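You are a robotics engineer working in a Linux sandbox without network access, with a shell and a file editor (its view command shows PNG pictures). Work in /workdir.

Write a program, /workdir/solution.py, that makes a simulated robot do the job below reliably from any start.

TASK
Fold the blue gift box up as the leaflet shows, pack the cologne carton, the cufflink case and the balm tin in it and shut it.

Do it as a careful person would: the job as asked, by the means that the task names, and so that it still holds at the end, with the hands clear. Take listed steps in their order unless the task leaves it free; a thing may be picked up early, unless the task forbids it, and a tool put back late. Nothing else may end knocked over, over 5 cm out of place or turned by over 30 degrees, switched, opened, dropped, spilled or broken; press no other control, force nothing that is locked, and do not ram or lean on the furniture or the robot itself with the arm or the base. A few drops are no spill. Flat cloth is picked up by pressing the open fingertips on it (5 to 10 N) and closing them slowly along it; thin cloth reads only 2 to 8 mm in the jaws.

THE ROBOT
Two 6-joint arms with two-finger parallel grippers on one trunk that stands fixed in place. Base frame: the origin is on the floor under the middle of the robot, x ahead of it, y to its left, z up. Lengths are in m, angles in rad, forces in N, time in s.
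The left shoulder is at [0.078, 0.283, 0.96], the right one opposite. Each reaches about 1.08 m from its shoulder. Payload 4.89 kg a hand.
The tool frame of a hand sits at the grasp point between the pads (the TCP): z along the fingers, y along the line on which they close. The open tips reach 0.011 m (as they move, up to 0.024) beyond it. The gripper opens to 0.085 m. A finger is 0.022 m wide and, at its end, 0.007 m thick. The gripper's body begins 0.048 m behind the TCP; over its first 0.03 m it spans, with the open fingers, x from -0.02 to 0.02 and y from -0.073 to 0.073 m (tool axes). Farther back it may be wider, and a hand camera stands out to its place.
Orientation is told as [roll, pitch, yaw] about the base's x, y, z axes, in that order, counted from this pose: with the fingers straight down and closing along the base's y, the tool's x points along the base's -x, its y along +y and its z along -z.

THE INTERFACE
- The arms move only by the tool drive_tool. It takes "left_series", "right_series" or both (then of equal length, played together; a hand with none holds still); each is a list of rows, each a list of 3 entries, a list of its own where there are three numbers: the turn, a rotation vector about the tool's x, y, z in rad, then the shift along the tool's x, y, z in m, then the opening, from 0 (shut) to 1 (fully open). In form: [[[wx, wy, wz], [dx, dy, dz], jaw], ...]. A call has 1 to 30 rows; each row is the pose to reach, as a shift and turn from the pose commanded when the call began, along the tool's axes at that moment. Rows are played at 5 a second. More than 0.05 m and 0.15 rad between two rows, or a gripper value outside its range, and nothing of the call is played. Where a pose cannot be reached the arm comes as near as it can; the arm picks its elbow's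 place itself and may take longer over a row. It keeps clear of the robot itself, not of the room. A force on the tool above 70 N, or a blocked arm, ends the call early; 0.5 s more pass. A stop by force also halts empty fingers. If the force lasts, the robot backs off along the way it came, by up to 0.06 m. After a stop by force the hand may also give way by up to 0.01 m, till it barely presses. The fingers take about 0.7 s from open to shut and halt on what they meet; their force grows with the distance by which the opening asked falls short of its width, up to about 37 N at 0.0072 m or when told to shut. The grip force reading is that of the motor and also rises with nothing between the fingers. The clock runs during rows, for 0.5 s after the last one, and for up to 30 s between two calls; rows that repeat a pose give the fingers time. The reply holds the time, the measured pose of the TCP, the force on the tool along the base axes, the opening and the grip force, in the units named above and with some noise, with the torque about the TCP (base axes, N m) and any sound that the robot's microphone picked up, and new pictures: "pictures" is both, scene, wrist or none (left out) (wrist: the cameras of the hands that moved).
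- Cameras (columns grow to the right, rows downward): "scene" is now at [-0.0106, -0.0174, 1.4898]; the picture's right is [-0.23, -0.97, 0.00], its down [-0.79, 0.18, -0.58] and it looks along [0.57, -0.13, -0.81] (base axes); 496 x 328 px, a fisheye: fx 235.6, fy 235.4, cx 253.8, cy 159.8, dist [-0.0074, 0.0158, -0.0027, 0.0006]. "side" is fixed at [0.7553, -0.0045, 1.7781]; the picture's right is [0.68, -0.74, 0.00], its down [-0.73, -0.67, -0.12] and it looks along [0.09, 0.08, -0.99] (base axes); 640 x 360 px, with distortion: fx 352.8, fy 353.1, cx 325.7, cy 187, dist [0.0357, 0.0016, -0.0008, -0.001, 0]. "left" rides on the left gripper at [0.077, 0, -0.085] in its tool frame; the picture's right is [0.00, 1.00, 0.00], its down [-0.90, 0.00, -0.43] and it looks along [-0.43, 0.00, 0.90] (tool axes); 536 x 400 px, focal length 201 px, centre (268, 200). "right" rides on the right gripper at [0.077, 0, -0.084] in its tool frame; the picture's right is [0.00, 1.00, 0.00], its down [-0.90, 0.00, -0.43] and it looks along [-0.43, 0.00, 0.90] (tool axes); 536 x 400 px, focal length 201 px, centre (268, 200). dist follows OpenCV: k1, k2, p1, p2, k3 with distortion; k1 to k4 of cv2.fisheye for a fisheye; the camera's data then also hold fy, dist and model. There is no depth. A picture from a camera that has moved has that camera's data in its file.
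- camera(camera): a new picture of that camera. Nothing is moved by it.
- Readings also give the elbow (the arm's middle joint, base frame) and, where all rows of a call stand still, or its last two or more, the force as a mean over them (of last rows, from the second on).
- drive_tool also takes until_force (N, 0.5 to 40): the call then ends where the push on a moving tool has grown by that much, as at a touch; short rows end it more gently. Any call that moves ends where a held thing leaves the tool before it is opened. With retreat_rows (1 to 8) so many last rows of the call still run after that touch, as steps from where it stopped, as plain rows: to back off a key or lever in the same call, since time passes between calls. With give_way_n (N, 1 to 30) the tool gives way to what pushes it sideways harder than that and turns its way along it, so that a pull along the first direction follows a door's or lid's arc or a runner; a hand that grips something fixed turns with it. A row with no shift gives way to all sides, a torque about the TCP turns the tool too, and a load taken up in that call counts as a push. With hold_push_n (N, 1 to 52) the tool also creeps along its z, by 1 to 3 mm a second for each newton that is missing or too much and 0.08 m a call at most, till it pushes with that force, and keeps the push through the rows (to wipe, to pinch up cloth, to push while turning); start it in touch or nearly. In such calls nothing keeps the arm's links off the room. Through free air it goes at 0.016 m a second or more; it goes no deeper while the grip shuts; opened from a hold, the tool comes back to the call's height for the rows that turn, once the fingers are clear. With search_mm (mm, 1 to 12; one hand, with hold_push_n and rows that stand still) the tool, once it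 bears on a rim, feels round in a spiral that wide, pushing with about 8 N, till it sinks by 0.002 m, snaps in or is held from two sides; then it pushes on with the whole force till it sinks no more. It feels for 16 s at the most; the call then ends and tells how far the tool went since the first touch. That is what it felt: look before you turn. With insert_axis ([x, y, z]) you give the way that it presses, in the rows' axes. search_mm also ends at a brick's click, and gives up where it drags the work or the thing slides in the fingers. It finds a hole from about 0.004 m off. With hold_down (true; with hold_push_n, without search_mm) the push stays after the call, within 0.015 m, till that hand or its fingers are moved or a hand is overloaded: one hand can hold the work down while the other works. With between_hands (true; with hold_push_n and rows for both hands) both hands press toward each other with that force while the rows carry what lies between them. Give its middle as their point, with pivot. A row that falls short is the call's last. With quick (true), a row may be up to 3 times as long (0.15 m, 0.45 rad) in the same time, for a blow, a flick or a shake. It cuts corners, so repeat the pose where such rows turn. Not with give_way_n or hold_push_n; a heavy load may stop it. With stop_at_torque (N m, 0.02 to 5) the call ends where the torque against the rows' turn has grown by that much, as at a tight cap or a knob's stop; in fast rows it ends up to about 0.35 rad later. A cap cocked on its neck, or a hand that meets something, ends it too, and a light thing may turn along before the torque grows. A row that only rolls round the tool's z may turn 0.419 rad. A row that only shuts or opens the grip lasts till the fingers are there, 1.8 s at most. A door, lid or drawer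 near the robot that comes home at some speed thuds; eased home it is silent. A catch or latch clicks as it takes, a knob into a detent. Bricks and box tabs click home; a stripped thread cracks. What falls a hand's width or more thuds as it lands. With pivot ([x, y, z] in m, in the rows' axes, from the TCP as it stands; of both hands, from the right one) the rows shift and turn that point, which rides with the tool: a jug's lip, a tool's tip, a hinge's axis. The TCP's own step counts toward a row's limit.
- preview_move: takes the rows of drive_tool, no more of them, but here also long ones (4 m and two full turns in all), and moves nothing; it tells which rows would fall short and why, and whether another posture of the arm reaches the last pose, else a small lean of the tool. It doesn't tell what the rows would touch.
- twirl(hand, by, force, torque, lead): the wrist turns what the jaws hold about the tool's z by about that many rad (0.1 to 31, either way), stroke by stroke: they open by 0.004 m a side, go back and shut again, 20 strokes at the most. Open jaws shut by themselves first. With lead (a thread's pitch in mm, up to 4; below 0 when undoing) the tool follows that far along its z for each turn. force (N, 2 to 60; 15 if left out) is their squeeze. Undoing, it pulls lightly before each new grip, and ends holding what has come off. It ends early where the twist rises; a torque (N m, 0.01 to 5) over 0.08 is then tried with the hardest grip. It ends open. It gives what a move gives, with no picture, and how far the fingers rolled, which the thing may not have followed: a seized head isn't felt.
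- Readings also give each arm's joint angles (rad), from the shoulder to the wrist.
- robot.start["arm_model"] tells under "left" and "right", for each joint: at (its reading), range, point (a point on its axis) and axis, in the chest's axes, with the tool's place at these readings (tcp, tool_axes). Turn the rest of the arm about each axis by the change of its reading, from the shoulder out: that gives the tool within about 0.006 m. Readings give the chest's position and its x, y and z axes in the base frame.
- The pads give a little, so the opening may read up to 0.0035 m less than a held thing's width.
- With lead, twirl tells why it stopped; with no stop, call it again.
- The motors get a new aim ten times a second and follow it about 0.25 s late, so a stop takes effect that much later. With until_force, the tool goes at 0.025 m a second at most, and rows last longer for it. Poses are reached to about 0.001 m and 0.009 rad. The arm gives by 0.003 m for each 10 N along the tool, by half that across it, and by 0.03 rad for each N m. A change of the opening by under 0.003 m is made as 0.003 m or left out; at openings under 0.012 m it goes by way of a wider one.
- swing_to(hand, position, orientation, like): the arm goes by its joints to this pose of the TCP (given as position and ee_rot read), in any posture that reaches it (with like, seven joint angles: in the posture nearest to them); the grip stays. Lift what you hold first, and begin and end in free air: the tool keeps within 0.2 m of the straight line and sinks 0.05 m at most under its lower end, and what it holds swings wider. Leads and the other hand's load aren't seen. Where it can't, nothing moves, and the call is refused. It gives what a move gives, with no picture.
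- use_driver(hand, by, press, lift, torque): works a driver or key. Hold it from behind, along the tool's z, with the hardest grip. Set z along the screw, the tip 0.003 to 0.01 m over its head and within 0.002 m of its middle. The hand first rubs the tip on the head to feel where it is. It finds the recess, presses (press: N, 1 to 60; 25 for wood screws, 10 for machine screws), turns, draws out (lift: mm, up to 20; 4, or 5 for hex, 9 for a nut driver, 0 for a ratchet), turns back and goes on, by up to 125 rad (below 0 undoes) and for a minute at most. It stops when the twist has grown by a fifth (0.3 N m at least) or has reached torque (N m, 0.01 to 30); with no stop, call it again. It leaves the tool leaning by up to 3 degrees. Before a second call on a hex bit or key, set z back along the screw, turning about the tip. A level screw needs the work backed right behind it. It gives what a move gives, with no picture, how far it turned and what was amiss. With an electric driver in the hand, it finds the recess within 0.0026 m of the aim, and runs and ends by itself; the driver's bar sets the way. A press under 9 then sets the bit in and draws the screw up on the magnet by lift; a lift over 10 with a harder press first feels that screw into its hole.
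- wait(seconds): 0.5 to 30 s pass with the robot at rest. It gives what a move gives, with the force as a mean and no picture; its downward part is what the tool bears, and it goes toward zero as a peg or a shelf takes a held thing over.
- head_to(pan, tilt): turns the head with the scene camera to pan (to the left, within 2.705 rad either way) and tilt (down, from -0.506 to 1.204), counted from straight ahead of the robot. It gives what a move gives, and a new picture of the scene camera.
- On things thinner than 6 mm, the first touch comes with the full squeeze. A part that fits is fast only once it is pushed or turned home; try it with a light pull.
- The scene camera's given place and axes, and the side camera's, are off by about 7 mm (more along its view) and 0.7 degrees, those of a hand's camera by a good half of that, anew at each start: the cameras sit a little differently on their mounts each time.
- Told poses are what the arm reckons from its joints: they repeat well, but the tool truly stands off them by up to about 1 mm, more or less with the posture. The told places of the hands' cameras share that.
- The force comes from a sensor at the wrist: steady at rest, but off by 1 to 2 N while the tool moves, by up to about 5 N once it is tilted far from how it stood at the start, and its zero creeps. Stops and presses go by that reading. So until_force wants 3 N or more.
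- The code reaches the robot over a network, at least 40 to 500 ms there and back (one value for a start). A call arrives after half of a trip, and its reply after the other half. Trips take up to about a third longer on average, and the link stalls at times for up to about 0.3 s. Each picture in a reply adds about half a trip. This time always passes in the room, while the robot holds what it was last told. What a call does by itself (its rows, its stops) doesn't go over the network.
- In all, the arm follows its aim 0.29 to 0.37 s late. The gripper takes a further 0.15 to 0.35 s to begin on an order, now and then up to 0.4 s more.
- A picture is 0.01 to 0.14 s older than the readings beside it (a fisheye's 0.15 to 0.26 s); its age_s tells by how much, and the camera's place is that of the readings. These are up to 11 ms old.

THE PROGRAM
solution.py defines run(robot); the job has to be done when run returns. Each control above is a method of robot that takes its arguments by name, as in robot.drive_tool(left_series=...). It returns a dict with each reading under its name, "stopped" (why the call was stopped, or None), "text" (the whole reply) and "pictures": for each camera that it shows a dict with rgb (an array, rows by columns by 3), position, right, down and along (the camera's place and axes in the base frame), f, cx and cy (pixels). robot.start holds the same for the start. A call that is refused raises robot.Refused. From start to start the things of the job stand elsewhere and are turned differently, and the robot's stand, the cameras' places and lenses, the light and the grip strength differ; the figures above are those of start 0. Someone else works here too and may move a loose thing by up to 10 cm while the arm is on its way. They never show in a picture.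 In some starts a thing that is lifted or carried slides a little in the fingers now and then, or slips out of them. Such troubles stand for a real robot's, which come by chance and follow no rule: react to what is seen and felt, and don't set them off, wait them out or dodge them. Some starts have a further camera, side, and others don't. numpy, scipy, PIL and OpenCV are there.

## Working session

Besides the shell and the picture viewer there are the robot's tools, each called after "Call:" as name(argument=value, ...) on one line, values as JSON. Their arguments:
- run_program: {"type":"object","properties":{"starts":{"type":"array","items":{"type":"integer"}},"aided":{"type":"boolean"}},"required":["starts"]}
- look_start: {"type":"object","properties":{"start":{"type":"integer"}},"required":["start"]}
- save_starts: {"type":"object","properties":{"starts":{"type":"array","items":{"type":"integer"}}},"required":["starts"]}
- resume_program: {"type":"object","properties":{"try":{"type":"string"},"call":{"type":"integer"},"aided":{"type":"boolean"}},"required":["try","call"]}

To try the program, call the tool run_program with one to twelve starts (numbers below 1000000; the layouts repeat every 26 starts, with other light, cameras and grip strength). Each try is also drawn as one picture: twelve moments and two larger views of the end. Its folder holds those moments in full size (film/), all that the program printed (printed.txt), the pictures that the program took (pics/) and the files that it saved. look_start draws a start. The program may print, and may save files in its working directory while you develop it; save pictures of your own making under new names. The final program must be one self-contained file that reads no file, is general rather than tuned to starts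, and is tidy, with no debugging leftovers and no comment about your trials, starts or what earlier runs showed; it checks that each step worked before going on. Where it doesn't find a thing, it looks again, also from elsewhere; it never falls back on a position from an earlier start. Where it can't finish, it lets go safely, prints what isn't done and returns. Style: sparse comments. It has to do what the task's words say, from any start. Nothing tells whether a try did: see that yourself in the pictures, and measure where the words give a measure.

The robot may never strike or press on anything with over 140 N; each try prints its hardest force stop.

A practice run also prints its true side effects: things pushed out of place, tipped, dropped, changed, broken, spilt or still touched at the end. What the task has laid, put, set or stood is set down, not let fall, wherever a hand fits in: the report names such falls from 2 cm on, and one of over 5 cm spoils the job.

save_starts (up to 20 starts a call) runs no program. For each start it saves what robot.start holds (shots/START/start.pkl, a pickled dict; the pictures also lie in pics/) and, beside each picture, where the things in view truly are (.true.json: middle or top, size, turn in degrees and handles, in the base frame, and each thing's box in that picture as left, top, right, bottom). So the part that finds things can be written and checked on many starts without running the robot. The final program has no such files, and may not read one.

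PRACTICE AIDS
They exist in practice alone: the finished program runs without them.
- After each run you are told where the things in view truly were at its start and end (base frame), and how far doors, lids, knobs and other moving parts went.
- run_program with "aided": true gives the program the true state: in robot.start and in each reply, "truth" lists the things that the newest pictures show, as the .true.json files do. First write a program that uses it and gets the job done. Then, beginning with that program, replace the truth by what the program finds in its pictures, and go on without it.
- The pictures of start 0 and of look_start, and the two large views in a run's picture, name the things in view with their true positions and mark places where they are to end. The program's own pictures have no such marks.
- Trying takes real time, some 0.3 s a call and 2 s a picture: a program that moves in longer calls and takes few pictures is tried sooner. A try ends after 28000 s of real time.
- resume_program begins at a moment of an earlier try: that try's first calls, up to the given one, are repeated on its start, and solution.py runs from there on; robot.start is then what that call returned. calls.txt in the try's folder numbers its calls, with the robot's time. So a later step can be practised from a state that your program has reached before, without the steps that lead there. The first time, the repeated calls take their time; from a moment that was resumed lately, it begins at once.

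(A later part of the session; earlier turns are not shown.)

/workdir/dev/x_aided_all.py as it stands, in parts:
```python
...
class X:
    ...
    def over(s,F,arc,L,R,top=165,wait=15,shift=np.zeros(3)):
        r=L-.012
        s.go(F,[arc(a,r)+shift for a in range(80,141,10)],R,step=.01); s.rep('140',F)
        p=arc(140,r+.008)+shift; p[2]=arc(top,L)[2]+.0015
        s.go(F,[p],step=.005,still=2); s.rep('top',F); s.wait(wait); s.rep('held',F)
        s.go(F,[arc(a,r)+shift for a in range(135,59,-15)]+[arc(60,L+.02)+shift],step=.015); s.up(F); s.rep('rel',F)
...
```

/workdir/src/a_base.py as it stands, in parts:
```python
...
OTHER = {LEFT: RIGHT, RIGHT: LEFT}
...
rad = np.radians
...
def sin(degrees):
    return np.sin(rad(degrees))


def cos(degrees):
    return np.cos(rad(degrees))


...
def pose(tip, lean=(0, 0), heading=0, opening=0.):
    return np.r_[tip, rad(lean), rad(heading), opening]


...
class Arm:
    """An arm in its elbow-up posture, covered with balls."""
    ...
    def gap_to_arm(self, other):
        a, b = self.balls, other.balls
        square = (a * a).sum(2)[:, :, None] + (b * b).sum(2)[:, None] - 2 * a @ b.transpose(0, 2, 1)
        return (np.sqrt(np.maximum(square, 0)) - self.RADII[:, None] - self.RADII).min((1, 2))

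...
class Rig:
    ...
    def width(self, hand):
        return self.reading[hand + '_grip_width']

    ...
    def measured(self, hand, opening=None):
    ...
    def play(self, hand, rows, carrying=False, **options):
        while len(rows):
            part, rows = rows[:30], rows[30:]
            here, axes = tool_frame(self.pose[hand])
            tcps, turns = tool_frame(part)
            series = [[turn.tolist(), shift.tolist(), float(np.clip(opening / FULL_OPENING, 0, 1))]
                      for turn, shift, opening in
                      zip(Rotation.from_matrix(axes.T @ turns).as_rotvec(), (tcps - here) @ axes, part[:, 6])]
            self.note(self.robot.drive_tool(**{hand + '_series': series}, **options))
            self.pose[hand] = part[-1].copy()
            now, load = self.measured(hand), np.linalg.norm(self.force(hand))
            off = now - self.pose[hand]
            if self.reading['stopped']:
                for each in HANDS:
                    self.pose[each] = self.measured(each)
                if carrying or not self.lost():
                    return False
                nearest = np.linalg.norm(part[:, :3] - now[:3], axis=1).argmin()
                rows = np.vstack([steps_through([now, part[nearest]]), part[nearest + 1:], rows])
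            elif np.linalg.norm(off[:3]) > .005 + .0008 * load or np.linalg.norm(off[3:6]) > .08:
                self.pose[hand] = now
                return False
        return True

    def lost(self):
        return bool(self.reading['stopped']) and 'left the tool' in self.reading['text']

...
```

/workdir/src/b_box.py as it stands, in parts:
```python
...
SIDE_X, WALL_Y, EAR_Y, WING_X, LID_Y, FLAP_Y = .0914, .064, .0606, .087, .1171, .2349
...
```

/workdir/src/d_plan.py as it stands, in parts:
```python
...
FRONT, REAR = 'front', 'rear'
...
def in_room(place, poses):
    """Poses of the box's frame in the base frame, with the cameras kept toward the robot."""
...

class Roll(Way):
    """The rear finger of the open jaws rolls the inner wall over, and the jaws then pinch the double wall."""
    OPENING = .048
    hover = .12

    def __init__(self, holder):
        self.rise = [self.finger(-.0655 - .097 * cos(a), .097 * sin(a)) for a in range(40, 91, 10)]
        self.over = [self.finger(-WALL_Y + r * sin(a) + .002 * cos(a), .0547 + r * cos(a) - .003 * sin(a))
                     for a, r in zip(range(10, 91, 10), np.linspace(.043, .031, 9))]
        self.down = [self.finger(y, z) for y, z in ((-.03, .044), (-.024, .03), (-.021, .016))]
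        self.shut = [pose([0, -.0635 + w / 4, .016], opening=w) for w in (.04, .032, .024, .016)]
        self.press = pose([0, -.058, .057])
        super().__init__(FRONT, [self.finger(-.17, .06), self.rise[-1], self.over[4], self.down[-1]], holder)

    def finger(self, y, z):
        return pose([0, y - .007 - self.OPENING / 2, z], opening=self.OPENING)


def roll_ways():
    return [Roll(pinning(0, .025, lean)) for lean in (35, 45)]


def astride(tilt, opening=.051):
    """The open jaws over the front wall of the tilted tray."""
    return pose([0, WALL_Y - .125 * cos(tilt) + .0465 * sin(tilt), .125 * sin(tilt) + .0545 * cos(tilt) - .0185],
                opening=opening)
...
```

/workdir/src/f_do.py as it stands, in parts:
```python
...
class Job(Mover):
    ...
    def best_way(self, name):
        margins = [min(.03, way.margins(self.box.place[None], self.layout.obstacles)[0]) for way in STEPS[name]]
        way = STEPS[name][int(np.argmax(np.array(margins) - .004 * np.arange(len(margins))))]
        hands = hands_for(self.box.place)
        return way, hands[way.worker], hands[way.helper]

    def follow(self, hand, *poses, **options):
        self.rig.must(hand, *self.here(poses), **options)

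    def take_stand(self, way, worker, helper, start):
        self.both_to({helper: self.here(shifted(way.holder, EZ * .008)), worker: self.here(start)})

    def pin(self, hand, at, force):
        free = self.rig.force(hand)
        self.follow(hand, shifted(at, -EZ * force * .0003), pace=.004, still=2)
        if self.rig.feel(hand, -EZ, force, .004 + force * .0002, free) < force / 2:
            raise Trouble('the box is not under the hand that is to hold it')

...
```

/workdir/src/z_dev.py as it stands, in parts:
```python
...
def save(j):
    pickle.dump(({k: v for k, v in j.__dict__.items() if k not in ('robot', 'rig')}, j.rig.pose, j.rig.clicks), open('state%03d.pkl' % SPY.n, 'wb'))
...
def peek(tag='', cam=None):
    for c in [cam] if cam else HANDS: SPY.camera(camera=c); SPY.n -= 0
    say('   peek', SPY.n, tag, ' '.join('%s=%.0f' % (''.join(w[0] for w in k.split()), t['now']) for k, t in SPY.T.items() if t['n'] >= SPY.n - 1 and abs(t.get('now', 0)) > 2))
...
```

```bash
cd /workdir && dev/lg; dev/raw 39 233 270
```

```text
== /workdir/runs/039_start1
228 0s lock_front 
   !! 235 ['stopped in row 12 (right hand): the held thing left the tool; the commanded pose is now the measured one']
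FAILED at 259 Trouble('the tabs of the front wall have not clicked home') [('lock_front', 1559)]
end 259 568s real 73 cpu 1
233 d r [0.9 25.3 6.6] [-3.6 -2.1 23.3] w0.0/34 [-0.3 -97.4 97.6] [0.6 -1.2 0.] w47.9/0
234 d r [1.1 25.5 6.6] [-2.2 -2.1 22.6] w0.0/33 [-0.5 -45.9 28.7] [-2.4 14.1 17.3] w55.2/16
235 d r [0.9 24.7 6.7] [0.1 1.7 -0.5] w0.0/33 [-0.6 -59.3 16.5] [-0.9 -0.4 0.3] w16.0/0
236 d r [1.1 24.6 6.7] [-0.1 0.8 -1.2] w0.0/34 [0.5 -59.7 15.5] [-0.4 -0.7 0.3] w16.5/2
237 d r [1.2 24.6 6.7] [-0.1 1.2 -0.9] w0.0/34 [0.1 -60.7 15.2] [-0.8 0.1 0.] w9.2/42
238 d r [1.1 24.6 6.7] [0.3 1.3 -0.9] w0.0/34 [0.4 -60.3 14.4] [-0.7 1.1 0.4] w33.9/0
239 d r [1.1 24.9 6.7] [-0.9 1.3 0.6] w0.0/34 [-0.1 -60.7 77.8] [-0.5 -0.5 -0.6] w33.9/0
240 d r [1.1 24.9 6.7] [-0.4 1.4 0.7] w0.0/34 [0.4 -58.3 76.8] [-0. -0.7 -0.4] w0.0/33
241 d r [1.1 24.9 6.7] [-0. 1.3 -0.1] w0.0/34 [0.4 -56.9 57.8] [-1.2 -0.5 6.4] w0.0/33
242 d r [1. 24.7 6.7] [0. 1.2 -0.7] w0.0/34 [0.4 -56.6 57.4] [-2.1 -0.2 17.1] w0.0/33
243 d r [1. 24.5 6.7] [0.3 0.9 -0.6] w0.0/34 [0.7 -55.7 57.2] [-3.2 -0.8 21.7] w0.0/34
244 d r [1. 24.5 6.7] [-0.1 0.9 -1.] w0.0/34 [0.7 -55.2 57.] [-1.9 0.4 24.9] w0.0/33
245 d r [1.2 24.6 6.7] [-0.4 0.8 0.4] w0.0/34 [0.9 -58. 75.7] [-0.8 -0.1 -0.8] w0.0/33
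246 d r [1.2 24.6 6.7] [-0.4 0.6 1.] w0.0/34 [-44.2 -57.8 76.7] [0.2 0.7 -0.6] w0.0/32
247 d r [1.2 24.6 6.7] [0.4 0.6 0.3] w0.0/34 [-44.4 -57. 58.2] [-1.2 0.6 8.3] w0.0/33
248 d r [1.2 24.6 6.7] [0.6 0.8 -0.3] w0.0/34 [-44.6 -56.3 57.5] [-2.3 0.4 17.] w0.0/33
249 d r [1.1 24.6 6.7] [-0. 0.8 -0.7] w0.0/34 [-44.6 -55.5 56.8] [-2.8 0.4 21.6] w0.0/33
250 d r [1. 24.5 6.7] [0.3 0.9 -0.7] w0.0/34 [-44.6 -55.2 56.6] [-3. 2.2 24.1] w0.0/33
251 d r [1.1 24.6 6.7] [-0.7 0.4 0.3] w0.0/33 [-44.3 -57.9 75.9] [-0.3 -0.1 0.1] w0.0/32
252 d r [1.2 24.7 6.7] [-1.1 0.4 0.9] w0.0/34 [45.4 -58.5 76.2] [-0.9 -0.1 -1.] w0.0/33
253 d r [1.2 24.7 6.7] [-0.2 0.3 0.9] w0.0/34 [45.2 -58.1 54.3] [-0.9 0.9 0.9] w0.0/33
254 d r [1.2 24.6 6.7] [0.4 0.8 -0.1] w0.0/34 [45.1 -57.6 52.5] [-1.3 -0.9 12.3] w0.0/33
255 d r [0.9 24.5 6.7] [-0.1 1. -0.7] w0.0/34 [45.1 -57.4 52.4] [-2.5 -4. 22.] w0.0/33
256 d r [0.9 24.5 6.7] [-0.3 0.9 -0.7] w0.0/34 [45.1 -57.3 52.4] [-2.7 -0.7 23.1] w0.0/33
257 d r [1.2 24.6 6.7] [-0.2 0.6 -0.1] w0.0/34 [45.3 -58.5 75.3] [-0.5 0.1 0.2] w0.0/33
258 d r [1.2 24.6 6.7] [-0.4 0.5 0.2] w0.0/34 [45.1 -58.3 119.5] [-0.5 -0.2 -0.5] w0.0/33
259 d l [0.5 25.6 27.4] [0.5 0.9 -1.5] w0.0/33 [45.1 -58.3 119.1] [-0.7 0. -0.5] w0.0/33
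```

```bash
cd /workdir && cat > /tmp/roll2.txt <<'E'
way, worker, helper = j.best_way('inner')
j.take_stand(way, worker, helper, way.path[0]); j.pin(helper, way.holder, 28)
for tag,seg in [('rise',way.rise),('o90',way.over),('d46',way.down[:1]),('d34',way.down[1:2])]:
    j.follow(worker,*seg,pace=.005,still=1); peek(tag,helper)
E
dev/rs 31 228 "$(cat /tmp/roll2.txt)"
```

```text
(no output)
```

Call:
resume_program(try="031_start1", call=228, aided=true)

```text
start 1: the program ran to its end; ended at 535 s after 12 calls; force stops 0; side effects: gift box is still touched; gift box front is still touched; gift box inner is still touched; picture: runs/040_start1/film.png
truly, at the start (base frame, m): blue gift box middle [0.675, 0.152, 0.741], turned -31.0 degrees; cologne carton middle [0.927, 0.121, 0.751], turned -1.0 degrees; blue gift box inside top [0.675, 0.153, 0.743], turned -31.0 degrees; cufflink case middle [0.482, -0.022, 0.751], turned -19.0 degrees; balm tin middle [0.948, -0.002, 0.75], turned 34.0 degrees; blue gift box inner wall middle [0.598, 0.023, 0.741], turned to -0.0 degrees (shut 90.0, open 0.0); blue gift box wall top middle [0.613, 0.048, 0.741], turned to -0.0 degrees (shut 90.0, open 0.0); blue gift box left back ear middle [0.619, 0.289, 0.741], turned to 0.0 degrees (shut 90.0, open 0.0); blue gift box left side middle [0.573, 0.212, 0.741], turned to -0.0 degrees (shut 90.0, open 0.0); blue gift box right front ear middle [0.73, 0.014, 0.741], turned to -0.0 degrees (shut 90.0, open 0.0); blue gift box front wall middle [0.628, 0.074, 0.741], turned to -0.0 degrees (shut 90.0, open 0.0); blue gift box left lid wing middle [0.675, 0.36, 0.741], turned to 0.0 degrees (shut 90.0, open 0.0); blue gift box left front ear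 middle [0.527, 0.135, 0.741], turned to -0.0 degrees (shut 90.0, open 0.0); blue gift box back wall middle [0.721, 0.23, 0.741], turned to -0.0 degrees (shut 90.0, open 0.0); blue gift box lid middle [0.765, 0.303, 0.741], turned to -0.0 degrees (shut 90.0, open 0.0); blue gift box right side middle [0.776, 0.091, 0.741], turned to -0.0 degrees (shut 90.0, open 0.0)
truly, at the end (base frame, m): blue gift box middle [0.668, 0.141, 0.741], turned -31.0 degrees; cologne carton middle [0.927, 0.121, 0.751], turned -1.0 degrees; blue gift box inside top [0.669, 0.143, 0.743], turned -31.0 degrees; cufflink case middle [0.482, -0.022, 0.751], turned -19.0 degrees; balm tin middle [0.948, -0.002, 0.75], turned 34.0 degrees; blue gift box inner wall middle [0.646, 0.105, 0.789], turned to 40.2 degrees (shut 90.0, open 0.0); blue gift box wall top middle [0.632, 0.081, 0.795], turned to 76.1 degrees (shut 90.0, open 0.0); blue gift box front wall middle [0.632, 0.082, 0.768], turned to 79.8 degrees (shut 90.0, open 0.0); blue gift box back wall middle [0.714, 0.219, 0.741], turned to 0.0 degrees (shut 90.0, open 0.0); blue gift box left front ear middle [0.586, 0.124, 0.767], turned to 98.0 degrees (shut 90.0, open 0.0); blue gift box right front ear middle [0.691, 0.061, 0.767], turned to 97.5 degrees (shut 90.0, open 0.0); blue gift box right side middle [0.746, 0.095, 0.768], turned to 91.9 degrees (shut 90.0, open 0.0); blue gift box left side middle [0.59, 0.187, 0.768], turned to 92.0 degrees (shut 90.0, open 0.0); blue gift box right back ear middle [0.795, 0.17, 0.768], turned to -7.9 degrees (shut 90.0, open 0.0); blue gift box left back ear middle [0.633, 0.266, 0.768], turned to -6.7 degrees (shut 90.0, open 0.0); blue gift box lid middle [0.758, 0.293, 0.741],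 turned to -0.0 degrees (shut 90.0, open 0.0)
truly, parts that move: blue gift box inner wall turns from 90 (shut) to 0 (open) degrees: -0 at the start, -0 to 40.2 on the way, 40.2 at the end; blue gift box wall top turns from 90 (shut) to 0 (open) degrees: -0 at the start, -0 to 92.6 on the way, 76.1 at the end; blue gift box left back ear turns from 90 (shut) to 0 (open) degrees: 0 at the start, -6.7 to 0 on the way, -6.7 at the end; blue gift box left side turns from 90 (shut) to 0 (open) degrees: -0 at the start, -0 to 92 on the way, 92 at the end; blue gift box right front ear turns from 90 (shut) to 0 (open) degrees: -0 at the start, -0 to 99 on the way, 97.5 at the end; blue gift box front wall turns from 90 (shut) to 0 (open) degrees: -0 at the start, -0 to 79.8 on the way, 79.8 at the end; blue gift box left lid wing turns from 90 (shut) to 0 (open) degrees: 0 at the start, 0 to 0 on the way, 0 at the end; blue gift box left front ear turns from 90 (shut) to 0 (open) degrees: -0 at the start, -0 to 99.4 on the way, 98 at the end
```

```bash
cd /workdir && dev/lg; dev/raw 40 233 270
```

```text
== /workdir/runs/040_start1
   peek 234 rise iw=5 wt=39 fw=70 rs=79 ls=81 lbe=-7 rbe=-8 rfe=96 lfe=98
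   peek 236 o90 iw=12 wt=93 fw=79 rs=91 ls=91 lbe=-7 rbe=-8 rfe=99 lfe=99
   peek 238 d46 iw=14 wt=92 fw=79 rs=91 ls=91 lbe=-7 rbe=-8 rfe=99 lfe=99
   peek 240 d34 iw=40 wt=76 fw=80 rs=92 ls=92 lbe=-7 rbe=-8 rfe=98 lfe=98
end 240 535s real 36 cpu 1
233 d r [1.2 25.9 6.5] [-3.3 -2.1 23.] w0.0/34 [-0.4 -97.1 97.] [0.8 -2.1 0.2] w47.9/0
235 d r [1.3 25.9 6.5] [-2.4 -1.8 22.8] w0.0/34 [-0.3 -62.9 55.1] [-1. 1.3 4.9] w48.4/2
237 d r [1.3 25.9 6.5] [-2. -1.7 22.5] w0.0/34 [-0.2 -57.3 52.3] [-1.3 5. 13.4] w49.6/4
239 d r [1.3 26. 6.5] [-1.6 -1.5 22.3] w0.0/34 [-0.1 -51. 43.6] [-3.2 4.3 23.] w52.1/14
```

```bash
cd /workdir && python3 - <<'E'
p='src/d_plan.py'; s=open(p).read()
s=s.replace("((-.03, .044), (-.024, .03), (-.021, .016))","((-.026, .05), (-.02, .045), (-.019, .03), (-.021, .016))")
open(p,'w').write(s)
p='src/a_base.py'; s=open(p).read()
old='''                for each in HANDS:
                    self.pose[each] = self.measured(each)
                if carrying or not self.lost():
                    return False
'''
new='''                other, held = OTHER[hand], self.pose[OTHER[hand]]
                self.pose = {hand: now, other: self.measured(other)}
                if carrying or not self.lost():
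                    return False
                if np.linalg.norm(held[:3] - self.pose[other][:3]) > .002:
                    self.play(other, np.array([held] * 2))
'''
assert old in s
s=s.replace(old,new)
open(p,'w').write(s)
E
cat > /tmp/roll2.txt <<'E'
way, worker, helper = j.best_way('inner'); rig=j.rig
j.take_stand(way, worker, helper, way.path[0]); j.pin(helper, way.holder, 28)
for tag,seg in [('rise',way.rise),('o90',way.over),('d46',way.down[:2]),('d16',way.down[2:])]:
    j.follow(worker,*seg,pace=.005,still=1); peek(tag,helper)
j.follow(worker, *(at for at in way.shut for _ in range(3)));  peek('s',helper)
j.follow(worker, pose([0, -EAR_Y, .016]), still=3); peek('shut',helper)
height = rig.measured(worker)[2] - j.level
for lift in (.002, .004, .006, .009):
    if rig.width(worker) > .0125:
        j.follow(worker, pose([0, -EAR_Y, height + lift]), still=4); peek('lift',helper)
save(j)
j.follow(worker, pose([0, -EAR_Y, height - .008]), still=4); peek('down',helper)
j.follow(worker, pose([0, -EAR_Y, height - .008], opening=.034), still=4); peek('open',helper)
E
dev/rs 31 228 "$(cat /tmp/roll2.txt)"
```

```text
(no output)
```

Call:
resume_program(try="031_start1", call=228, aided=true)

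```text
start 1: the program ran to its end; ended at 562 s after 34 calls; force stops 0; side effects: gift box is still touched; gift box roll is still touched; gift box inner is still touched; picture: runs/041_start1/film.png
truly, at the start (base frame, m): blue gift box middle [0.675, 0.152, 0.741], turned -31.0 degrees; cologne carton middle [0.927, 0.121, 0.751], turned -1.0 degrees; blue gift box inside top [0.675, 0.153, 0.743], turned -31.0 degrees; cufflink case middle [0.482, -0.022, 0.751], turned -19.0 degrees; balm tin middle [0.948, -0.002, 0.75], turned 34.0 degrees; blue gift box inner wall middle [0.598, 0.023, 0.741], turned to -0.0 degrees (shut 90.0, open 0.0); blue gift box wall top middle [0.613, 0.048, 0.741], turned to -0.0 degrees (shut 90.0, open 0.0); blue gift box left back ear middle [0.619, 0.289, 0.741], turned to 0.0 degrees (shut 90.0, open 0.0); blue gift box left side middle [0.573, 0.212, 0.741], turned to -0.0 degrees (shut 90.0, open 0.0); blue gift box right front ear middle [0.73, 0.014, 0.741], turned to -0.0 degrees (shut 90.0, open 0.0); blue gift box front wall middle [0.628, 0.074, 0.741], turned to -0.0 degrees (shut 90.0, open 0.0); blue gift box left lid wing middle [0.675, 0.36, 0.741], turned to 0.0 degrees (shut 90.0, open 0.0); blue gift box left front ear middle [0.527, 0.135, 0.741], turned to -0.0 degrees (shut 90.0, open 0.0); blue gift box back wall middle [0.721, 0.23, 0.741], turned to -0.0 degrees (shut 90.0, open 0.0); blue gift box lid middle [0.765, 0.303, 0.741], turned to -0.0 degrees (shut 90.0, open 0.0); blue gift box right side middle [0.776, 0.091, 0.741], turned to -0.0 degrees (shut 90.0, open 0.0)
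truly, at the end (base frame, m): blue gift box middle [0.669, 0.142, 0.741], turned -31.0 degrees; cologne carton middle [0.927, 0.121, 0.751], turned -1.0 degrees; blue gift box inside top [0.669, 0.143, 0.743], turned -31.0 degrees; cufflink case middle [0.482, -0.022, 0.751], turned -19.0 degrees; balm tin middle [0.948, -0.002, 0.75], turned 34.0 degrees; blue gift box front wall middle [0.636, 0.086, 0.768], turned to 89.7 degrees (shut 90.0, open 0.0); blue gift box wall top middle [0.638, 0.089, 0.794], turned to 96.7 degrees (shut 90.0, open 0.0); blue gift box inner wall middle [0.652, 0.113, 0.784], turned to 14.4 degrees (shut 90.0, open 0.0); blue gift box back wall middle [0.715, 0.22, 0.742], turned to 0.0 degrees (shut 90.0, open 0.0); blue gift box left front ear middle [0.584, 0.121, 0.768], turned to 89.6 degrees (shut 90.0, open 0.0); blue gift box right front ear middle [0.691, 0.057, 0.768], turned to 89.6 degrees (shut 90.0, open 0.0); blue gift box right side middle [0.747, 0.095, 0.768], turned to 90.2 degrees (shut 90.0, open 0.0); blue gift box left side middle [0.59, 0.188, 0.768], turned to 90.3 degrees (shut 90.0, open 0.0); blue gift box right back ear middle [0.796, 0.17, 0.768], turned to -7.9 degrees (shut 90.0, open 0.0); blue gift box left back ear middle [0.633, 0.267, 0.768], turned to -6.7 degrees (shut 90.0, open 0.0); blue gift box lid middle [0.758, 0.293, 0.742], turned to -0.0 degrees (shut 90.0, open 0.0)
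truly, parts that move: blue gift box inner wall turns from 90 (shut) to 0 (open) degrees: -0 at the start, -0 to 20.8 on the way, 14.4 at the end; blue gift box wall top turns from 90 (shut) to 0 (open) degrees: -0 at the start, -0 to 96.9 on the way, 96.7 at the end; blue gift box left back ear turns from 90 (shut) to 0 (open) degrees: 0 at the start, -6.7 to 0 on the way, -6.7 at the end; blue gift box left side turns from 90 (shut) to 0 (open) degrees: -0 at the start, -0 to 91.5 on the way, 90.3 at the end; blue gift box right front ear turns from 90 (shut) to 0 (open) degrees: -0 at the start, -0 to 100.8 on the way, 89.6 at the end; blue gift box front wall turns from 90 (shut) to 0 (open) degrees: -0 at the start, -0 to 90.6 on the way, 89.7 at the end; blue gift box left lid wing turns from 90 (shut) to 0 (open) degrees: 0 at the start, 0 to 0 on the way, 0 at the end; blue gift box left front ear turns from 90 (shut) to 0 (open) degrees: -0 at the start, -0 to 102.3 on the way, 89.6 at the end
```

```bash
cd /workdir && dev/lg; dev/raw 41 233 270
```

```text
== /workdir/runs/041_start1
   peek 234 rise iw=5 wt=39 fw=71 rs=79 ls=81 lbe=-7 rbe=-8 rfe=96 lfe=98
   peek 236 o90 iw=12 wt=93 fw=79 rs=91 ls=91 lbe=-7 rbe=-8 rfe=99 lfe=100
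   peek 238 d46 iw=12 wt=93 fw=81 rs=91 ls=91 lbe=-7 rbe=-8 rfe=101 lfe=101
   !! 239 ['stopped in row 8 (right hand): the held thing left the tool; the commanded pose is now the measured one']
   peek 242 d16 iw=10 wt=92 fw=86 rs=91 ls=91 lbe=-7 rbe=-8 rfe=99 lfe=101
   peek 244 s iw=18 wt=91 fw=84 rs=91 ls=92 lbe=-7 rbe=-8 rfe=89 lfe=93
   !! 245 ['stopped in row 4 (right hand): the held thing left the tool; the commanded pose is now the measured one']
   peek 248 shut iw=21 wt=92 fw=86 rs=91 ls=91 lbe=-7 rbe=-8 rfe=89 lfe=90
   peek 250 lift iw=20 wt=92 fw=86 rs=91 ls=91 lbe=-7 rbe=-8 rfe=89 lfe=90
   peek 252 lift iw=16 wt=92 fw=86 rs=90 ls=90 lbe=-7 rbe=-8 rfe=89 lfe=90
   peek 254 lift iw=16 wt=91 fw=86 rs=90 ls=90 lbe=-7 rbe=-8 rfe=89 lfe=90
   peek 256 lift iw=15 wt=87 fw=88 rs=89 ls=89 lbe=-7 rbe=-8 rfe=90 lfe=90
   peek 258 down iw=18 wt=93 fw=91 rs=90 ls=90 lbe=-7 rbe=-8 rfe=93 lfe=93
   !! 259 ['stopped in row 3 (right hand): the held thing left the tool; the commanded pose is now the measured one']
   peek 262 open iw=14 wt=97 fw=90 rs=90 ls=90 lbe=-7 rbe=-8 rfe=90 lfe=90
end 262 562s real 67 cpu 1
233 d r [1.2 25.9 6.5] [-3. -2. 23.6] w0.0/34 [-0.4 -97.3 97.3] [-0.6 -1.4 0.7] w47.9/0
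235 d r [1.3 25.9 6.5] [-2.6 -1.9 22.7] w0.0/34 [-0.5 -63.1 55.1] [-1.1 1. 5.6] w48.4/2
237 d r [1.4 26. 6.5] [-1.8 -1.5 22.4] w0.0/34 [-0.5 -51. 50.2] [-3.1 -2.8 8.9] w50.4/4
239 d r [1.4 26.1 6.6] [0.4 0.3 1.7] w0.0/34 [0.4 -51.3 21.2] [-1.7 -1. 3.3] w52.9/0
240 d l [1.4 26.1 6.4] [-3.4 -1.6 25.3] w0.0/34 [0.4 -51.2 21.3] [-0.8 -0.5 3.5] w53.2/1
241 d r [1.4 26.1 6.4] [-3.2 -2.2 24.9] w0.0/34 [0.2 -51.5 17.8] [-0.7 -0.3 4.7] w53.5/1
243 d r [1.6 26.1 6.4] [-3.1 -2. 25.7] w0.0/33 [0.1 -57.1 19.4] [-0.3 7.7 5.7] w43.7/13
245 d r [1.6 26.4 6.6] [-1.4 0.5 2.1] w0.0/34 [0.6 -60. 19.8] [-0.8 -1.2 2.8] w35.3/18
246 d l [1.7 26.4 6.6] [-1.3 0.1 24.5] w0.0/34 [0.6 -59.9 19.8] [1. 1.7 1.4] w35.3/19
247 d r [1.7 26.4 6.6] [-1.5 -0.3 24.7] w0.0/33 [0.6 -60.1 19.8] [2.4 3.3 5.1] w35.3/18
249 d r [1.7 26.4 6.6] [-1.3 -0.2 25.1] w0.0/34 [-0.2 -61.5 21.5] [-1. -1.5 -0.8] w35.3/18
251 d r [1.8 26.5 6.6] [-1.4 0.1 24.8] w0.0/34 [0.1 -61.4 23.5] [-1.7 -1.8 -1.7] w35.3/18
253 d r [1.8 26.5 6.6] [-1.2 0.2 24.6] w0.0/34 [0.4 -61.4 25.2] [-1.5 -1.9 -1.9] w35.3/18
255 d r [1.8 26.7 6.6] [-1.1 0.3 24.5] w0.0/34 [-0.3 -61.2 28.4] [-2.1 -2. -1.5] w35.3/17
257 d r [1.8 26.7 6.6] [-0.2 1. 23.5] w0.0/34 [0.6 -61.3 19.9] [-1.1 -8.3 16.6] w35.3/17
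259 d r [2. 27. 6.6] [-1.6 -0.2 2.6] w0.0/34 [0.9 -57.7 20.2] [-1.4 -2.2 4.9] w39.5/0
260 d l [2. 27. 6.6] [1.3 1.3 24.] w0.0/33 [1. -57.4 20.5] [-0.1 -1.8 5.7] w39.5/1
261 d r [2. 27. 6.6] [0.8 1.6 23.3] w0.0/34 [0.7 -57.9 17.2] [-1.5 5.2 16.5] w37.5/6
```

```bash
cd /workdir && python3 - <<'E'
p='src/d_plan.py'; s=open(p).read()
a=s.index("class Roll(Way):"); b=s.index("def roll_ways")
s=s[:a]+'''class Roll(Way):
    """The rear finger rolls the inner wall over, the front finger backs the front wall, and both then pinch them."""
    OPENING, LEAN = .044, 30
    hover = .12

    def __init__(self, holder):
        self.rise = [self.rear_tip(-.069 - .097 * cos(a), .097 * sin(a)) for a in range(40, 91, 10)]
        self.over = [self.rear_tip(-WALL_Y + r * sin(a), .0547 + r * cos(a) - .001 * sin(a))
                     for a, r in zip(range(10, 91, 10), np.linspace(.041, .031, 9))]
        self.down = [self.front_tip(z, lean, opening) for z, lean, opening in (
            (.026, self.LEAN, self.OPENING), (.022, 20, self.OPENING), (.018, 10, self.OPENING), (.016, 0, .04))]
        self.shut = [self.front_tip(.016, 0, opening) for opening in (.032, .024, .016)]
        self.press = pose([0, -.058, .057])
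        super().__init__(FRONT, [self.rear_tip(-.173, .06), self.rise[-1], self.over[4], self.down[-1]], holder)

    def rear_tip(self, y, z):
        half = self.OPENING / 2 + .0035
        return pose([0, y - half * cos(self.LEAN), z - half * sin(self.LEAN)], (0, -self.LEAN), opening=self.OPENING)

    @staticmethod
    def front_tip(z, lean, opening):
        return pose([0, -.066 + opening / 2 * cos(lean), z + opening / 2 * sin(lean)], (0, -lean), opening=opening)


'''+s[b:]
open(p,'w').write(s)
E
cat > /tmp/roll2.txt <<'E'
way, worker, helper = j.best_way('inner'); rig=j.rig
j.take_stand(way, worker, helper, way.path[0]); j.pin(helper, way.holder, 28)
for tag,seg in [('rise',way.rise),('o50',way.over[:5]),('o90',way.over[5:]),('d30',way.down[:1]),('d20',way.down[1:2]),('d0',way.down[2:])]:
    j.follow(worker,*seg,pace=.005,still=1); peek(tag,helper)
j.follow(worker, *(at for at in way.shut for _ in range(3)));  peek('s',helper)
j.follow(worker, pose([0, -EAR_Y, .016]), still=3); peek('shut',helper)
height = rig.measured(worker)[2] - j.level
for lift in (.002, .004, .006, .009):
    if rig.width(worker) > .0125:
        j.follow(worker, pose([0, -EAR_Y, height + lift]), still=4); peek('lift',helper)
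save(j)
j.follow(worker, pose([0, -EAR_Y, height - .008]), still=4); peek('down',helper)
j.follow(worker, pose([0, -EAR_Y, height - .008], opening=.034), still=4); peek('open',helper)
E
dev/rs 31 228 "$(cat /tmp/roll2.txt)"
```

```text
(no output)
```

Call:
resume_program(try="031_start1", call=228, aided=true)

```text
start 1: the program ran to its end; ended at 549 s after 26 calls; force stops 0; side effects: gift box is still touched; gift box inner is still touched; picture: runs/042_start1/film.png
truly, at the start (base frame, m): blue gift box middle [0.675, 0.152, 0.741], turned -31.0 degrees; cologne carton middle [0.927, 0.121, 0.751], turned -1.0 degrees; blue gift box inside top [0.675, 0.153, 0.743], turned -31.0 degrees; cufflink case middle [0.482, -0.022, 0.751], turned -19.0 degrees; balm tin middle [0.948, -0.002, 0.75], turned 34.0 degrees; blue gift box inner wall middle [0.598, 0.023, 0.741], turned to -0.0 degrees (shut 90.0, open 0.0); blue gift box wall top middle [0.613, 0.048, 0.741], turned to -0.0 degrees (shut 90.0, open 0.0); blue gift box left back ear middle [0.619, 0.289, 0.741], turned to 0.0 degrees (shut 90.0, open 0.0); blue gift box left side middle [0.573, 0.212, 0.741], turned to -0.0 degrees (shut 90.0, open 0.0); blue gift box right front ear middle [0.73, 0.014, 0.741], turned to -0.0 degrees (shut 90.0, open 0.0); blue gift box front wall middle [0.628, 0.074, 0.741], turned to -0.0 degrees (shut 90.0, open 0.0); blue gift box left lid wing middle [0.675, 0.36, 0.741], turned to 0.0 degrees (shut 90.0, open 0.0); blue gift box left front ear middle [0.527, 0.135, 0.741], turned to -0.0 degrees (shut 90.0, open 0.0); blue gift box back wall middle [0.721, 0.23, 0.741], turned to -0.0 degrees (shut 90.0, open 0.0); blue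 gift box lid middle [0.765, 0.303, 0.741], turned to -0.0 degrees (shut 90.0, open 0.0); blue gift box right side middle [0.776, 0.091, 0.741], turned to -0.0 degrees (shut 90.0, open 0.0)
truly, at the end (base frame, m): blue gift box middle [0.667, 0.14, 0.741], turned -30.0 degrees; cologne carton middle [0.927, 0.121, 0.751], turned -1.0 degrees; blue gift box inside top [0.668, 0.141, 0.743], turned -30.0 degrees; cufflink case middle [0.482, -0.022, 0.751], turned -19.0 degrees; balm tin middle [0.948, -0.002, 0.75], turned 34.0 degrees; blue gift box wall top middle [0.635, 0.085, 0.797], turned to 56.2 degrees (shut 90.0, open 0.0); blue gift box inner wall middle [0.643, 0.099, 0.776], turned to 94.8 degrees (shut 90.0, open 0.0); blue gift box front wall middle [0.634, 0.083, 0.768], turned to 87.7 degrees (shut 90.0, open 0.0); blue gift box back wall middle [0.713, 0.218, 0.742], turned to 0.0 degrees (shut 90.0, open 0.0); blue gift box left front ear middle [0.582, 0.119, 0.769], turned to 89.4 degrees (shut 90.0, open 0.0); blue gift box right front ear middle [0.691, 0.055, 0.769], turned to 89.4 degrees (shut 90.0, open 0.0); blue gift box right side middle [0.747, 0.093, 0.768], turned to 88.0 degrees (shut 90.0, open 0.0); blue gift box left side middle [0.588, 0.187, 0.768], turned to 88.0 degrees (shut 90.0, open 0.0); blue gift box right back ear middle [0.796, 0.168, 0.768], turned to -7.9 degrees (shut 90.0, open 0.0); blue gift box left back ear middle [0.63, 0.266, 0.768], turned to -6.7 degrees (shut 90.0, open 0.0); blue gift box lid middle [0.757, 0.292, 0.742], turned to -0.0 degrees (shut 90.0, open 0.0)
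truly, parts that move: blue gift box inner wall turns from 90 (shut) to 0 (open) degrees: -0 at the start, -0 to 123.5 on the way, 94.8 at the end; blue gift box wall top turns from 90 (shut) to 0 (open) degrees: -0 at the start, -0 to 93 on the way, 56.2 at the end; blue gift box left back ear turns from 90 (shut) to 0 (open) degrees: 0 at the start, -6.7 to 0 on the way, -6.7 at the end; blue gift box left side turns from 90 (shut) to 0 (open) degrees: -0 at the start, -0 to 92.1 on the way, 88 at the end; blue gift box right front ear turns from 90 (shut) to 0 (open) degrees: -0 at the start, -0 to 107.5 on the way, 89.4 at the end; blue gift box front wall turns from 90 (shut) to 0 (open) degrees: -0 at the start, -0 to 91.1 on the way, 87.7 at the end; blue gift box left lid wing turns from 90 (shut) to 0 (open) degrees: 0 at the start, 0 to 0 on the way, 0 at the end; blue gift box left front ear turns from 90 (shut) to 0 (open) degrees: -0 at the start, -0 to 107.5 on the way, 89.4 at the end
```

```bash
cd /workdir && dev/lg; dev/raw 42 233 270
```

```text
== /workdir/runs/042_start1
   peek 234 rise iw=5 wt=38 fw=69 rs=79 ls=81 rfe=96 lfe=98 lbe=-7 rbe=-8
   peek 236 o50 iw=10 wt=62 fw=79 rs=79 ls=81 rfe=96 lfe=98 lbe=-7 rbe=-8
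   peek 238 o90 iw=12 wt=92 fw=77 rs=90 ls=90 rfe=101 lfe=101 lbe=-7 rbe=-8
   peek 240 d30 iw=10 wt=93 fw=82 rs=92 ls=92 rfe=108 lfe=108 lbe=-7 rbe=-8
   peek 242 d20 iw=20 wt=86 fw=83 rs=92 ls=92 rfe=107 lfe=107 lbe=-7 rbe=-8
   peek 244 d0 iw=98 wt=23 fw=91 rs=92 ls=92 rfe=107 lfe=107 lbe=-7 rbe=-8
   FORCE 245 41.862274185715236
   peek 246 s iw=119 wt=10 fw=91 rs=92 ls=92 rfe=101 lfe=101 lbe=-7 rbe=-8
   FORCE 247 41.9193272846786
   peek 248 shut iw=120 wt=12 fw=91 rs=92 ls=92 rfe=99 lfe=99 lbe=-7 rbe=-8
   peek 250 lift iw=123 wt=55 fw=91 rs=88 ls=88 rfe=90 lfe=90 lbe=-7 rbe=-8
   peek 252 down iw=121 wt=58 fw=90 rs=88 ls=88 rfe=90 lfe=90 lbe=-7 rbe=-8
   peek 254 open iw=95 wt=56 fw=88 rs=88 ls=88 rfe=89 lfe=89 lbe=-7 rbe=-8
end 254 549s real 48 cpu 1
233 d r [0.9 25.8 6.3] [-3.3 -2.4 23.1] w0.0/33 [-0.5 -91.4 84.8] [1.6 -2.5 -0.7] w44.5/0
235 d r [1.1 25.9 6.3] [-2.3 -2.2 22.9] w0.0/34 [-0.5 -58.6 66.1] [-0.1 -0.5 2.9] w44.8/2
237 d r [1.1 25.9 6.3] [-2.7 -1.7 22.8] w0.0/34 [-0.3 -54.6 44.1] [0.6 -0.2 3.9] w44.8/2
239 d r [1.1 26.1 6.3] [-2. -1. 22.3] w0.0/34 [-0. -49.5 41.4] [-0.8 -8.1 7.2] w45.6/3
241 d r [1.5 26.4 6.5] [-1.2 0.3 21.1] w0.0/34 [0.1 -47.1 42.9] [-3.2 -12. 22.9] w49.3/19
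243 d r [1.4 26.5 6.5] [-0.7 -0.2 21.2] w0.0/34 [0. -41. 36.] [-3.7 4.2 31.7] w52.9/35
245 d r [1.5 26.4 6.5] [-0.1 -0.3 21.] w0.0/34 [0.1 -49.6 40.2] [-4.5 11.5 40.] w30.8/41
247 d r [1.5 26.3 6.5] [-0.2 -1.3 21.2] w0.0/34 [-0.2 -50.3 38.6] [-3.1 20.7 36.3] w29.7/42
249 d r [1.5 25.4 6.5] [-1.8 -2.8 22.9] w0.0/34 [0.4 -63. 37.2] [0.8 -5.1 -2.5] w9.2/40
251 d r [1.5 25.7 6.5] [-0.5 -1.1 21.6] w0.0/33 [0.4 -62.8 37.] [-2.2 -9.9 17.] w9.2/39
253 d r [1.5 25.8 6.5] [-1.6 -2.2 22.4] w0.0/34 [-0.6 -60.3 29.5] [-1.4 1.6 0.4] w33.9/1
```

```bash
cd /workdir && cat dev/dry; sed -n 1,200p dev/fake.py; cat dev/ld.py | head -60
```

```text
#!/bin/sh
export OMP_NUM_THREADS=1 OPENBLAS_NUM_THREADS=1; cd /workdir; A=${1:-0}
timeout 560 python3 dev/fake.py $(seq $A $((A+12))) > /tmp/f1 2>&1 & timeout 560 python3 dev/fake.py $(seq $((A+13)) $((A+25))) > /tmp/f2 2>&1; wait; cat /tmp/f1 /tmp/f2 | cut -c1-260
"""kinematic dry run: python3 dev/fake.py starts..."""
exec(open('/workdir/dev/t5.py').read().split("if __name__")[0])
import traceback
EV=[]
class FR:
    class Refused(Exception): pass
    def __init__(s,n): s.start=start(n)
    def wait(s,seconds): ST['t']+=seconds; return s.start
    def head_to(s,**k): return s.start
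ST={}
def play(self,hand,rows,pictures=None,**o):
    ST['t']+=.2*len(rows)+1; ST['n']+=1+len(rows)//31
    a=Arm(hand,rows); ST['leaf']=min(ST['leaf'],a.gap_to_things(self.obstacles).min()); ST['arm']=min(ST['arm'],a.gap_to_arm(Arm(OTHER[hand],self.pose[OTHER[hand]])).min()); ST['slack']=min(ST['slack'],a.slack.min())
    d=np.diff(np.vstack([self.pose[hand],rows]),axis=0); t,ax=tool_frame(np.vstack([self.pose[hand],rows]))
    assert np.linalg.norm(np.diff(t,axis=0),axis=1).max()<.05 and Rotation.from_matrix(ax[:-1].transpose(0,2,1)@ax[1:]).magnitude().max()<.15,'rows'
    self.pose[hand]=rows[-1].copy(); return True
Rig.play=play
_m=Rig.measured
Rig.measured=lambda s,h,o=None: s.pose[h].copy() if h in s.pose else _m(s,h,o)
def feel(s,h,way,f,lim,free=None):
    if f==28: s.clicks+=2
    ST['F']=way*0; return f
Rig.feel=feel
Rig.width=lambda s,h: (.0094 if s.pose[h][6]<.001 else s.pose[h][6]+.001) if h in s.pose else .085
Worker.view=lambda s,c: (ST.__setitem__('p',ST['p']+1))
Worker.locate=lambda s,g,*a: True
Rig.lost=lambda s: False
Worker.box_in_place=lambda s,*a: True
Worker.in_hand=lambda s,*a: np.zeros(3)
def fit(*a,**k): return 1.
REST={'front':42,'base':46,'flap':54,'back':46,'lid':92}
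def scan(box,views,p): box.angles[p]=REST.get(p,86 if p[0]=='side' else 96)
_le=Job.lift_edge
def le(s,*a): _le(s,*a); return True
Job.lift_edge=le
def tr(cls,name,f):
    g=getattr(cls,name)
    def h(s,*a,**k):
        EV.append(f(s,*a)); return g(s,*a,**k)
    setattr(cls,name,h)
tr(Mover,'drag_gift',lambda s,g,*a:'drag-'+g.name[1]); tr(Mover,'carry',lambda s,g,h,a,*b:'carry-'+g.name[1]+h[0]+('%d'%np.degrees(np.hypot(*a[3:5])) if a[3:5].any() else ''))
tr(Mover,'slide_box',lambda s,r:'slide'); tr(Job,'lock_front',lambda s:'LOCK');tr(Job,'lower_tray',lambda s:'TRAY'); tr(Job,'shut',lambda s:'SHUT')
def dry(n,seed=0):
    ST.update(t=0,n=0,p=0,leaf=1,arm=1,slack=1); EV.clear(); t0=time.time()
    j=Job(FR(n)); j.box,j.leaflet,j.table,G=world(n); 
    for g in j.gifts: g.place=[k for k in G if k.name==g.name][0].place
    if seed:
        r=np.random.default_rng(seed*100+n); g=j.gifts[r.integers(3)]
        for _ in range(99):
            p=g.place+np.r_[turned([r.uniform(.04,.1),0],r.uniform(0,7)),0,r.uniform(-.5,.5)]
            if j.table.depth(p[:2])>.04 and cKDTree(np.vstack([j.clutter(g),j.leaflet.cloud()])[:,:2]).query(g.cloud(p)[:,:2])[0].min()>.015: g.place=p; break
    j.layout=Layout(j.table,j.leaflet,j.box); j.rig.obstacles=j.layout.obstacles
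    for h in HANDS: j.rig.pose[h]=j.aside(h)
    j.survey=lambda: None
    try: j.do(); res='ok'
    except Trouble as e: res='TROUBLE %s @%s'%(e,[f.name for f in traceback.extract_tb(e.__traceback__) if len(f.name)>2][2:])
    print(n,res,' '.join(EV),'| %ds %dc %dp leaf%.0f arm%.0f sl%.0f cpu%.0f'%(ST['t'],ST['n'],ST['p'],ST['leaf']*1e3,ST['arm']*1e3,ST['slack']*1e3,time.time()-t0),flush=True)
    return j
if __name__=='__main__':
    for a in sys.argv[1:] or range(26): dry(int(a)%26,int(a)//26)
import sys,time,os; sys.path.insert(0,'/workdir/dev')
from data import *
for f in sorted(os.listdir('/workdir/src')):
    if f[0] in 'abcdef' and f.endswith('.py'): exec(compile(open('/workdir/src/'+f).read(),f,'exec'))
np.set_printoptions(precision=1,suppress=True,linewidth=200)
def survey(s):
    f=sorted(glob.glob(f'/workdir/runs/*_start{s}/views.pkl'))[-1]
    cams={k:Camera() for k in('scene','left','right')}
    return [View(cams[n],p,q) for n,p,q in pickle.load(open(f,'rb'))]
def show(rows,name='a'):
    def rgb(i):
        if i.ndim==2: i=np.repeat((i.clip(0,1)*255).astype('u1')[...,None],3,2)
        return i
    rows=[np.hstack([rgb(i) for i in r]) for r in rows]; w=max(r.shape[1] for r in rows)
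    cv2.imwrite(f'/workdir/v/{name}.png',np.vstack([np.pad(r,((0,0),(0,w-r.shape[1]),(0,0))) for r in rows])[...,::-1])
def rview(run,n,cams=None):
    f=glob.glob(f'/workdir/runs/{run:03d}_*/view{n:03d}.pkl')[0]
    cam,pic,poses,place,angles,T=pickle.load(open(f,'rb'))
    v=View(cams[cam] if cams else Camera(),pic,poses); v.place,v.angles,v.T,v.name=place,angles,T,cam
    return v
def rstate(run,n):
    import types
    m=sys.modules['<run_path>']=types.ModuleType('<run_path>')
    for c in (Box,Gift,Leaflet,Camera,Table,Layout): setattr(m,c.__name__,c)
    return pickle.load(open(glob.glob(f'/workdir/runs/{run:03d}_*/state{n:03d}.pkl')[0],'rb'))
def draw(v,things,k=1,crop=None,base=None):
    im=v.picture['rgb'].copy() if base is None else np.repeat((base.clip(0,1)*255).astype('u1')[...,None],3,2)
    im=cv2.resize(im,None,fx=k,fy=k,interpolation=cv2.INTER_CUBIC)
    for t in things:
        for q in t.prisms():
            for ring in q[1:] if len(t.own)>1 else q:
                cv2.polylines(im,[((v.project(ring)+.5)*k*8-4).astype(np.int32)],True,(255,255,0),1,cv2.LINE_AA,3)
    if crop is not None:
        c=(v.project(crop[0])*k).astype(int); r=crop[1]*k; im=np.pad(im,((r,r),(r,r),(0,0)))[max(0,c[1]):max(0,c[1])+2*r,max(0,c[0]):max(0,c[0])+2*r]
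    return im
```

```bash
cd /workdir && cat > dev/t9.py <<'E'
exec(open('/workdir/dev/ld.py').read())
# hand gap for pinch + press options, at typical box places
places=[np.array([x,y,.74,rad(a)]) for x,y,a in [(.668,.141,-31),(.7,0,0),(.6,0,0),(.75,0,0),(.65,-.1,20),(.7,.05,-15)]]
def ev(xw,lw,xh,lx,ly,hd):
    out=[]
    for P in places:
        w=Arm('right',in_room(P,[pose([xw,-EAR_Y,.016],(lw,0))])); h=Arm('left',in_room(P,[pose([xh,-.06,.057],(lx,ly),hd),pose([xh,-.06,.08],(lx,ly),hd)]))
        out.append((h.gap_to_arm(w).min()*1e3,h.slack.min()*1e3))
    return np.array(out).min(0)
R=[]
for xw,lw,xh,lx,ly,hd in itertools.product((0,.02,.04),(0,),(-.065,),(-40,-30,-20),(0,15,25),(0,-45,-90)):
    R.append((ev(xw,lw,xh,lx,ly,hd),xw,lw,xh,lx,ly,hd))
for xw,lw,xh,lx,ly,hd in itertools.product((0,-.02,-.04),(0,-15),(.065,),(0,10,20),(15,25,35),(0,-45,-90)):
    R.append((ev(xw,lw,xh,lx,ly,hd),xw,lw,xh,lx,ly,hd))
for r in R:
    if r[0][0]>8 and r[0][1]>0: print(*r)
E
python3 dev/t9.py
```

```text
[13.8 79.1] 0.04 0 -0.065 -40 0 0
[13.  81.5] 0.04 0 -0.065 -40 15 0
[13.5 80. ] 0.04 0 -0.065 -40 25 0
[12. 80.] 0.04 0 -0.065 -40 25 -45
[11.2  8.4] 0 0 0.065 20 35 0
[9.9 8.4] 0 0 0.065 20 35 -90
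[10.4 89.8] 0 -15 0.065 0 35 -90
[ 8.2 31.9] 0 -15 0.065 10 25 -45
[11.5 31.9] 0 -15 0.065 10 25 -90
[14.7 52.2] 0 -15 0.065 10 35 0
[14.6 52.2] 0 -15 0.065 10 35 -45
[22.3 52.2] 0 -15 0.065 10 35 -90
[30.7  8.4] 0 -15 0.065 20 35 0
[29.5  8.4] 0 -15 0.065 20 35 -45
[32.1  8.4] 0 -15 0.065 20 35 -90
[12.2 52.2] -0.02 0 0.065 10 35 -90
[19.8  8.4] -0.02 0 0.065 20 35 0
[11.4  8.4] -0.02 0 0.065 20 35 -45
[18.1  8.4] -0.02 0 0.065 20 35 -90
[11.1 73.9] -0.02 -15 0.065 0 25 -45
[11.5 73.9] -0.02 -15 0.065 0 25 -90
[ 9.7 93. ] -0.02 -15 0.065 0 35 0
[16. 93.] -0.02 -15 0.065 0 35 -45
[24.9 89.8] -0.02 -15 0.065 0 35 -90
[27.2  9.2] -0.02 -15 0.065 10 15 -45
[18.1  9.2] -0.02 -15 0.065 10 15 -90
[10.  31.9] -0.02 -15 0.065 10 25 0
[27.7 31.9] -0.02 -15 0.065 10 25 -45
[25.6 31.9] -0.02 -15 0.065 10 25 -90
[25.9 52.2] -0.02 -15 0.065 10 35 0
[32.3 52.2] -0.02 -15 0.065 10 35 -45
[35.1 52.2] -0.02 -15 0.065 10 35 -90
[38.7  8.4] -0.02 -15 0.065 20 35 0
[48.5  8.4] -0.02 -15 0.065 20 35 -45
[47.6  8.4] -0.02 -15 0.065 20 35 -90
[16.  89.8] -0.04 0 0.065 0 35 -90
[ 8.7 31.9] -0.04 0 0.065 10 25 -45
[11.3 31.9] -0.04 0 0.065 10 25 -90
[15.4 52.2] -0.04 0 0.065 10 35 0
[15.  52.2] -0.04 0 0.065 10 35 -45
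[22.7 52.2] -0.04 0 0.065 10 35 -90
[31.7  8.4] -0.04 0 0.065 20 35 0
[29.9  8.4] -0.04 0 0.065 20 35 -45
[31.4  8.4] -0.04 0 0.065 20 35 -90
[24.4 73.9] -0.04 -15 0.065 0 25 -45
[24.4 73.9] -0.04 -15 0.065 0 25 -90
[21.4 93. ] -0.04 -15 0.065 0 35 0
[34.2 93. ] -0.04 -15 0.065 0 35 -45
[37.6 89.8] -0.04 -15 0.065 0 35 -90
[47.   9.2] -0.04 -15 0.065 10 15 -45
[36.5  9.2] -0.04 -15 0.065 10 15 -90
[19.9 31.9] -0.04 -15 0.065 10 25 0
[47.4 31.9] -0.04 -15 0.065 10 25 -45
[42.2 31.9] -0.04 -15 0.065 10 25 -90
[34.6 52.2] -0.04 -15 0.065 10 35 0
[51.  52.2] -0.04 -15 0.065 10 35 -45
[49.9 52.2] -0.04 -15 0.065 10 35 -90
[50.2  8.4] -0.04 -15 0.065 20 35 0
[67.8  8.4] -0.04 -15 0.065 20 35 -45
[63.9  8.4] -0.04 -15 0.065 20 35 -90
```

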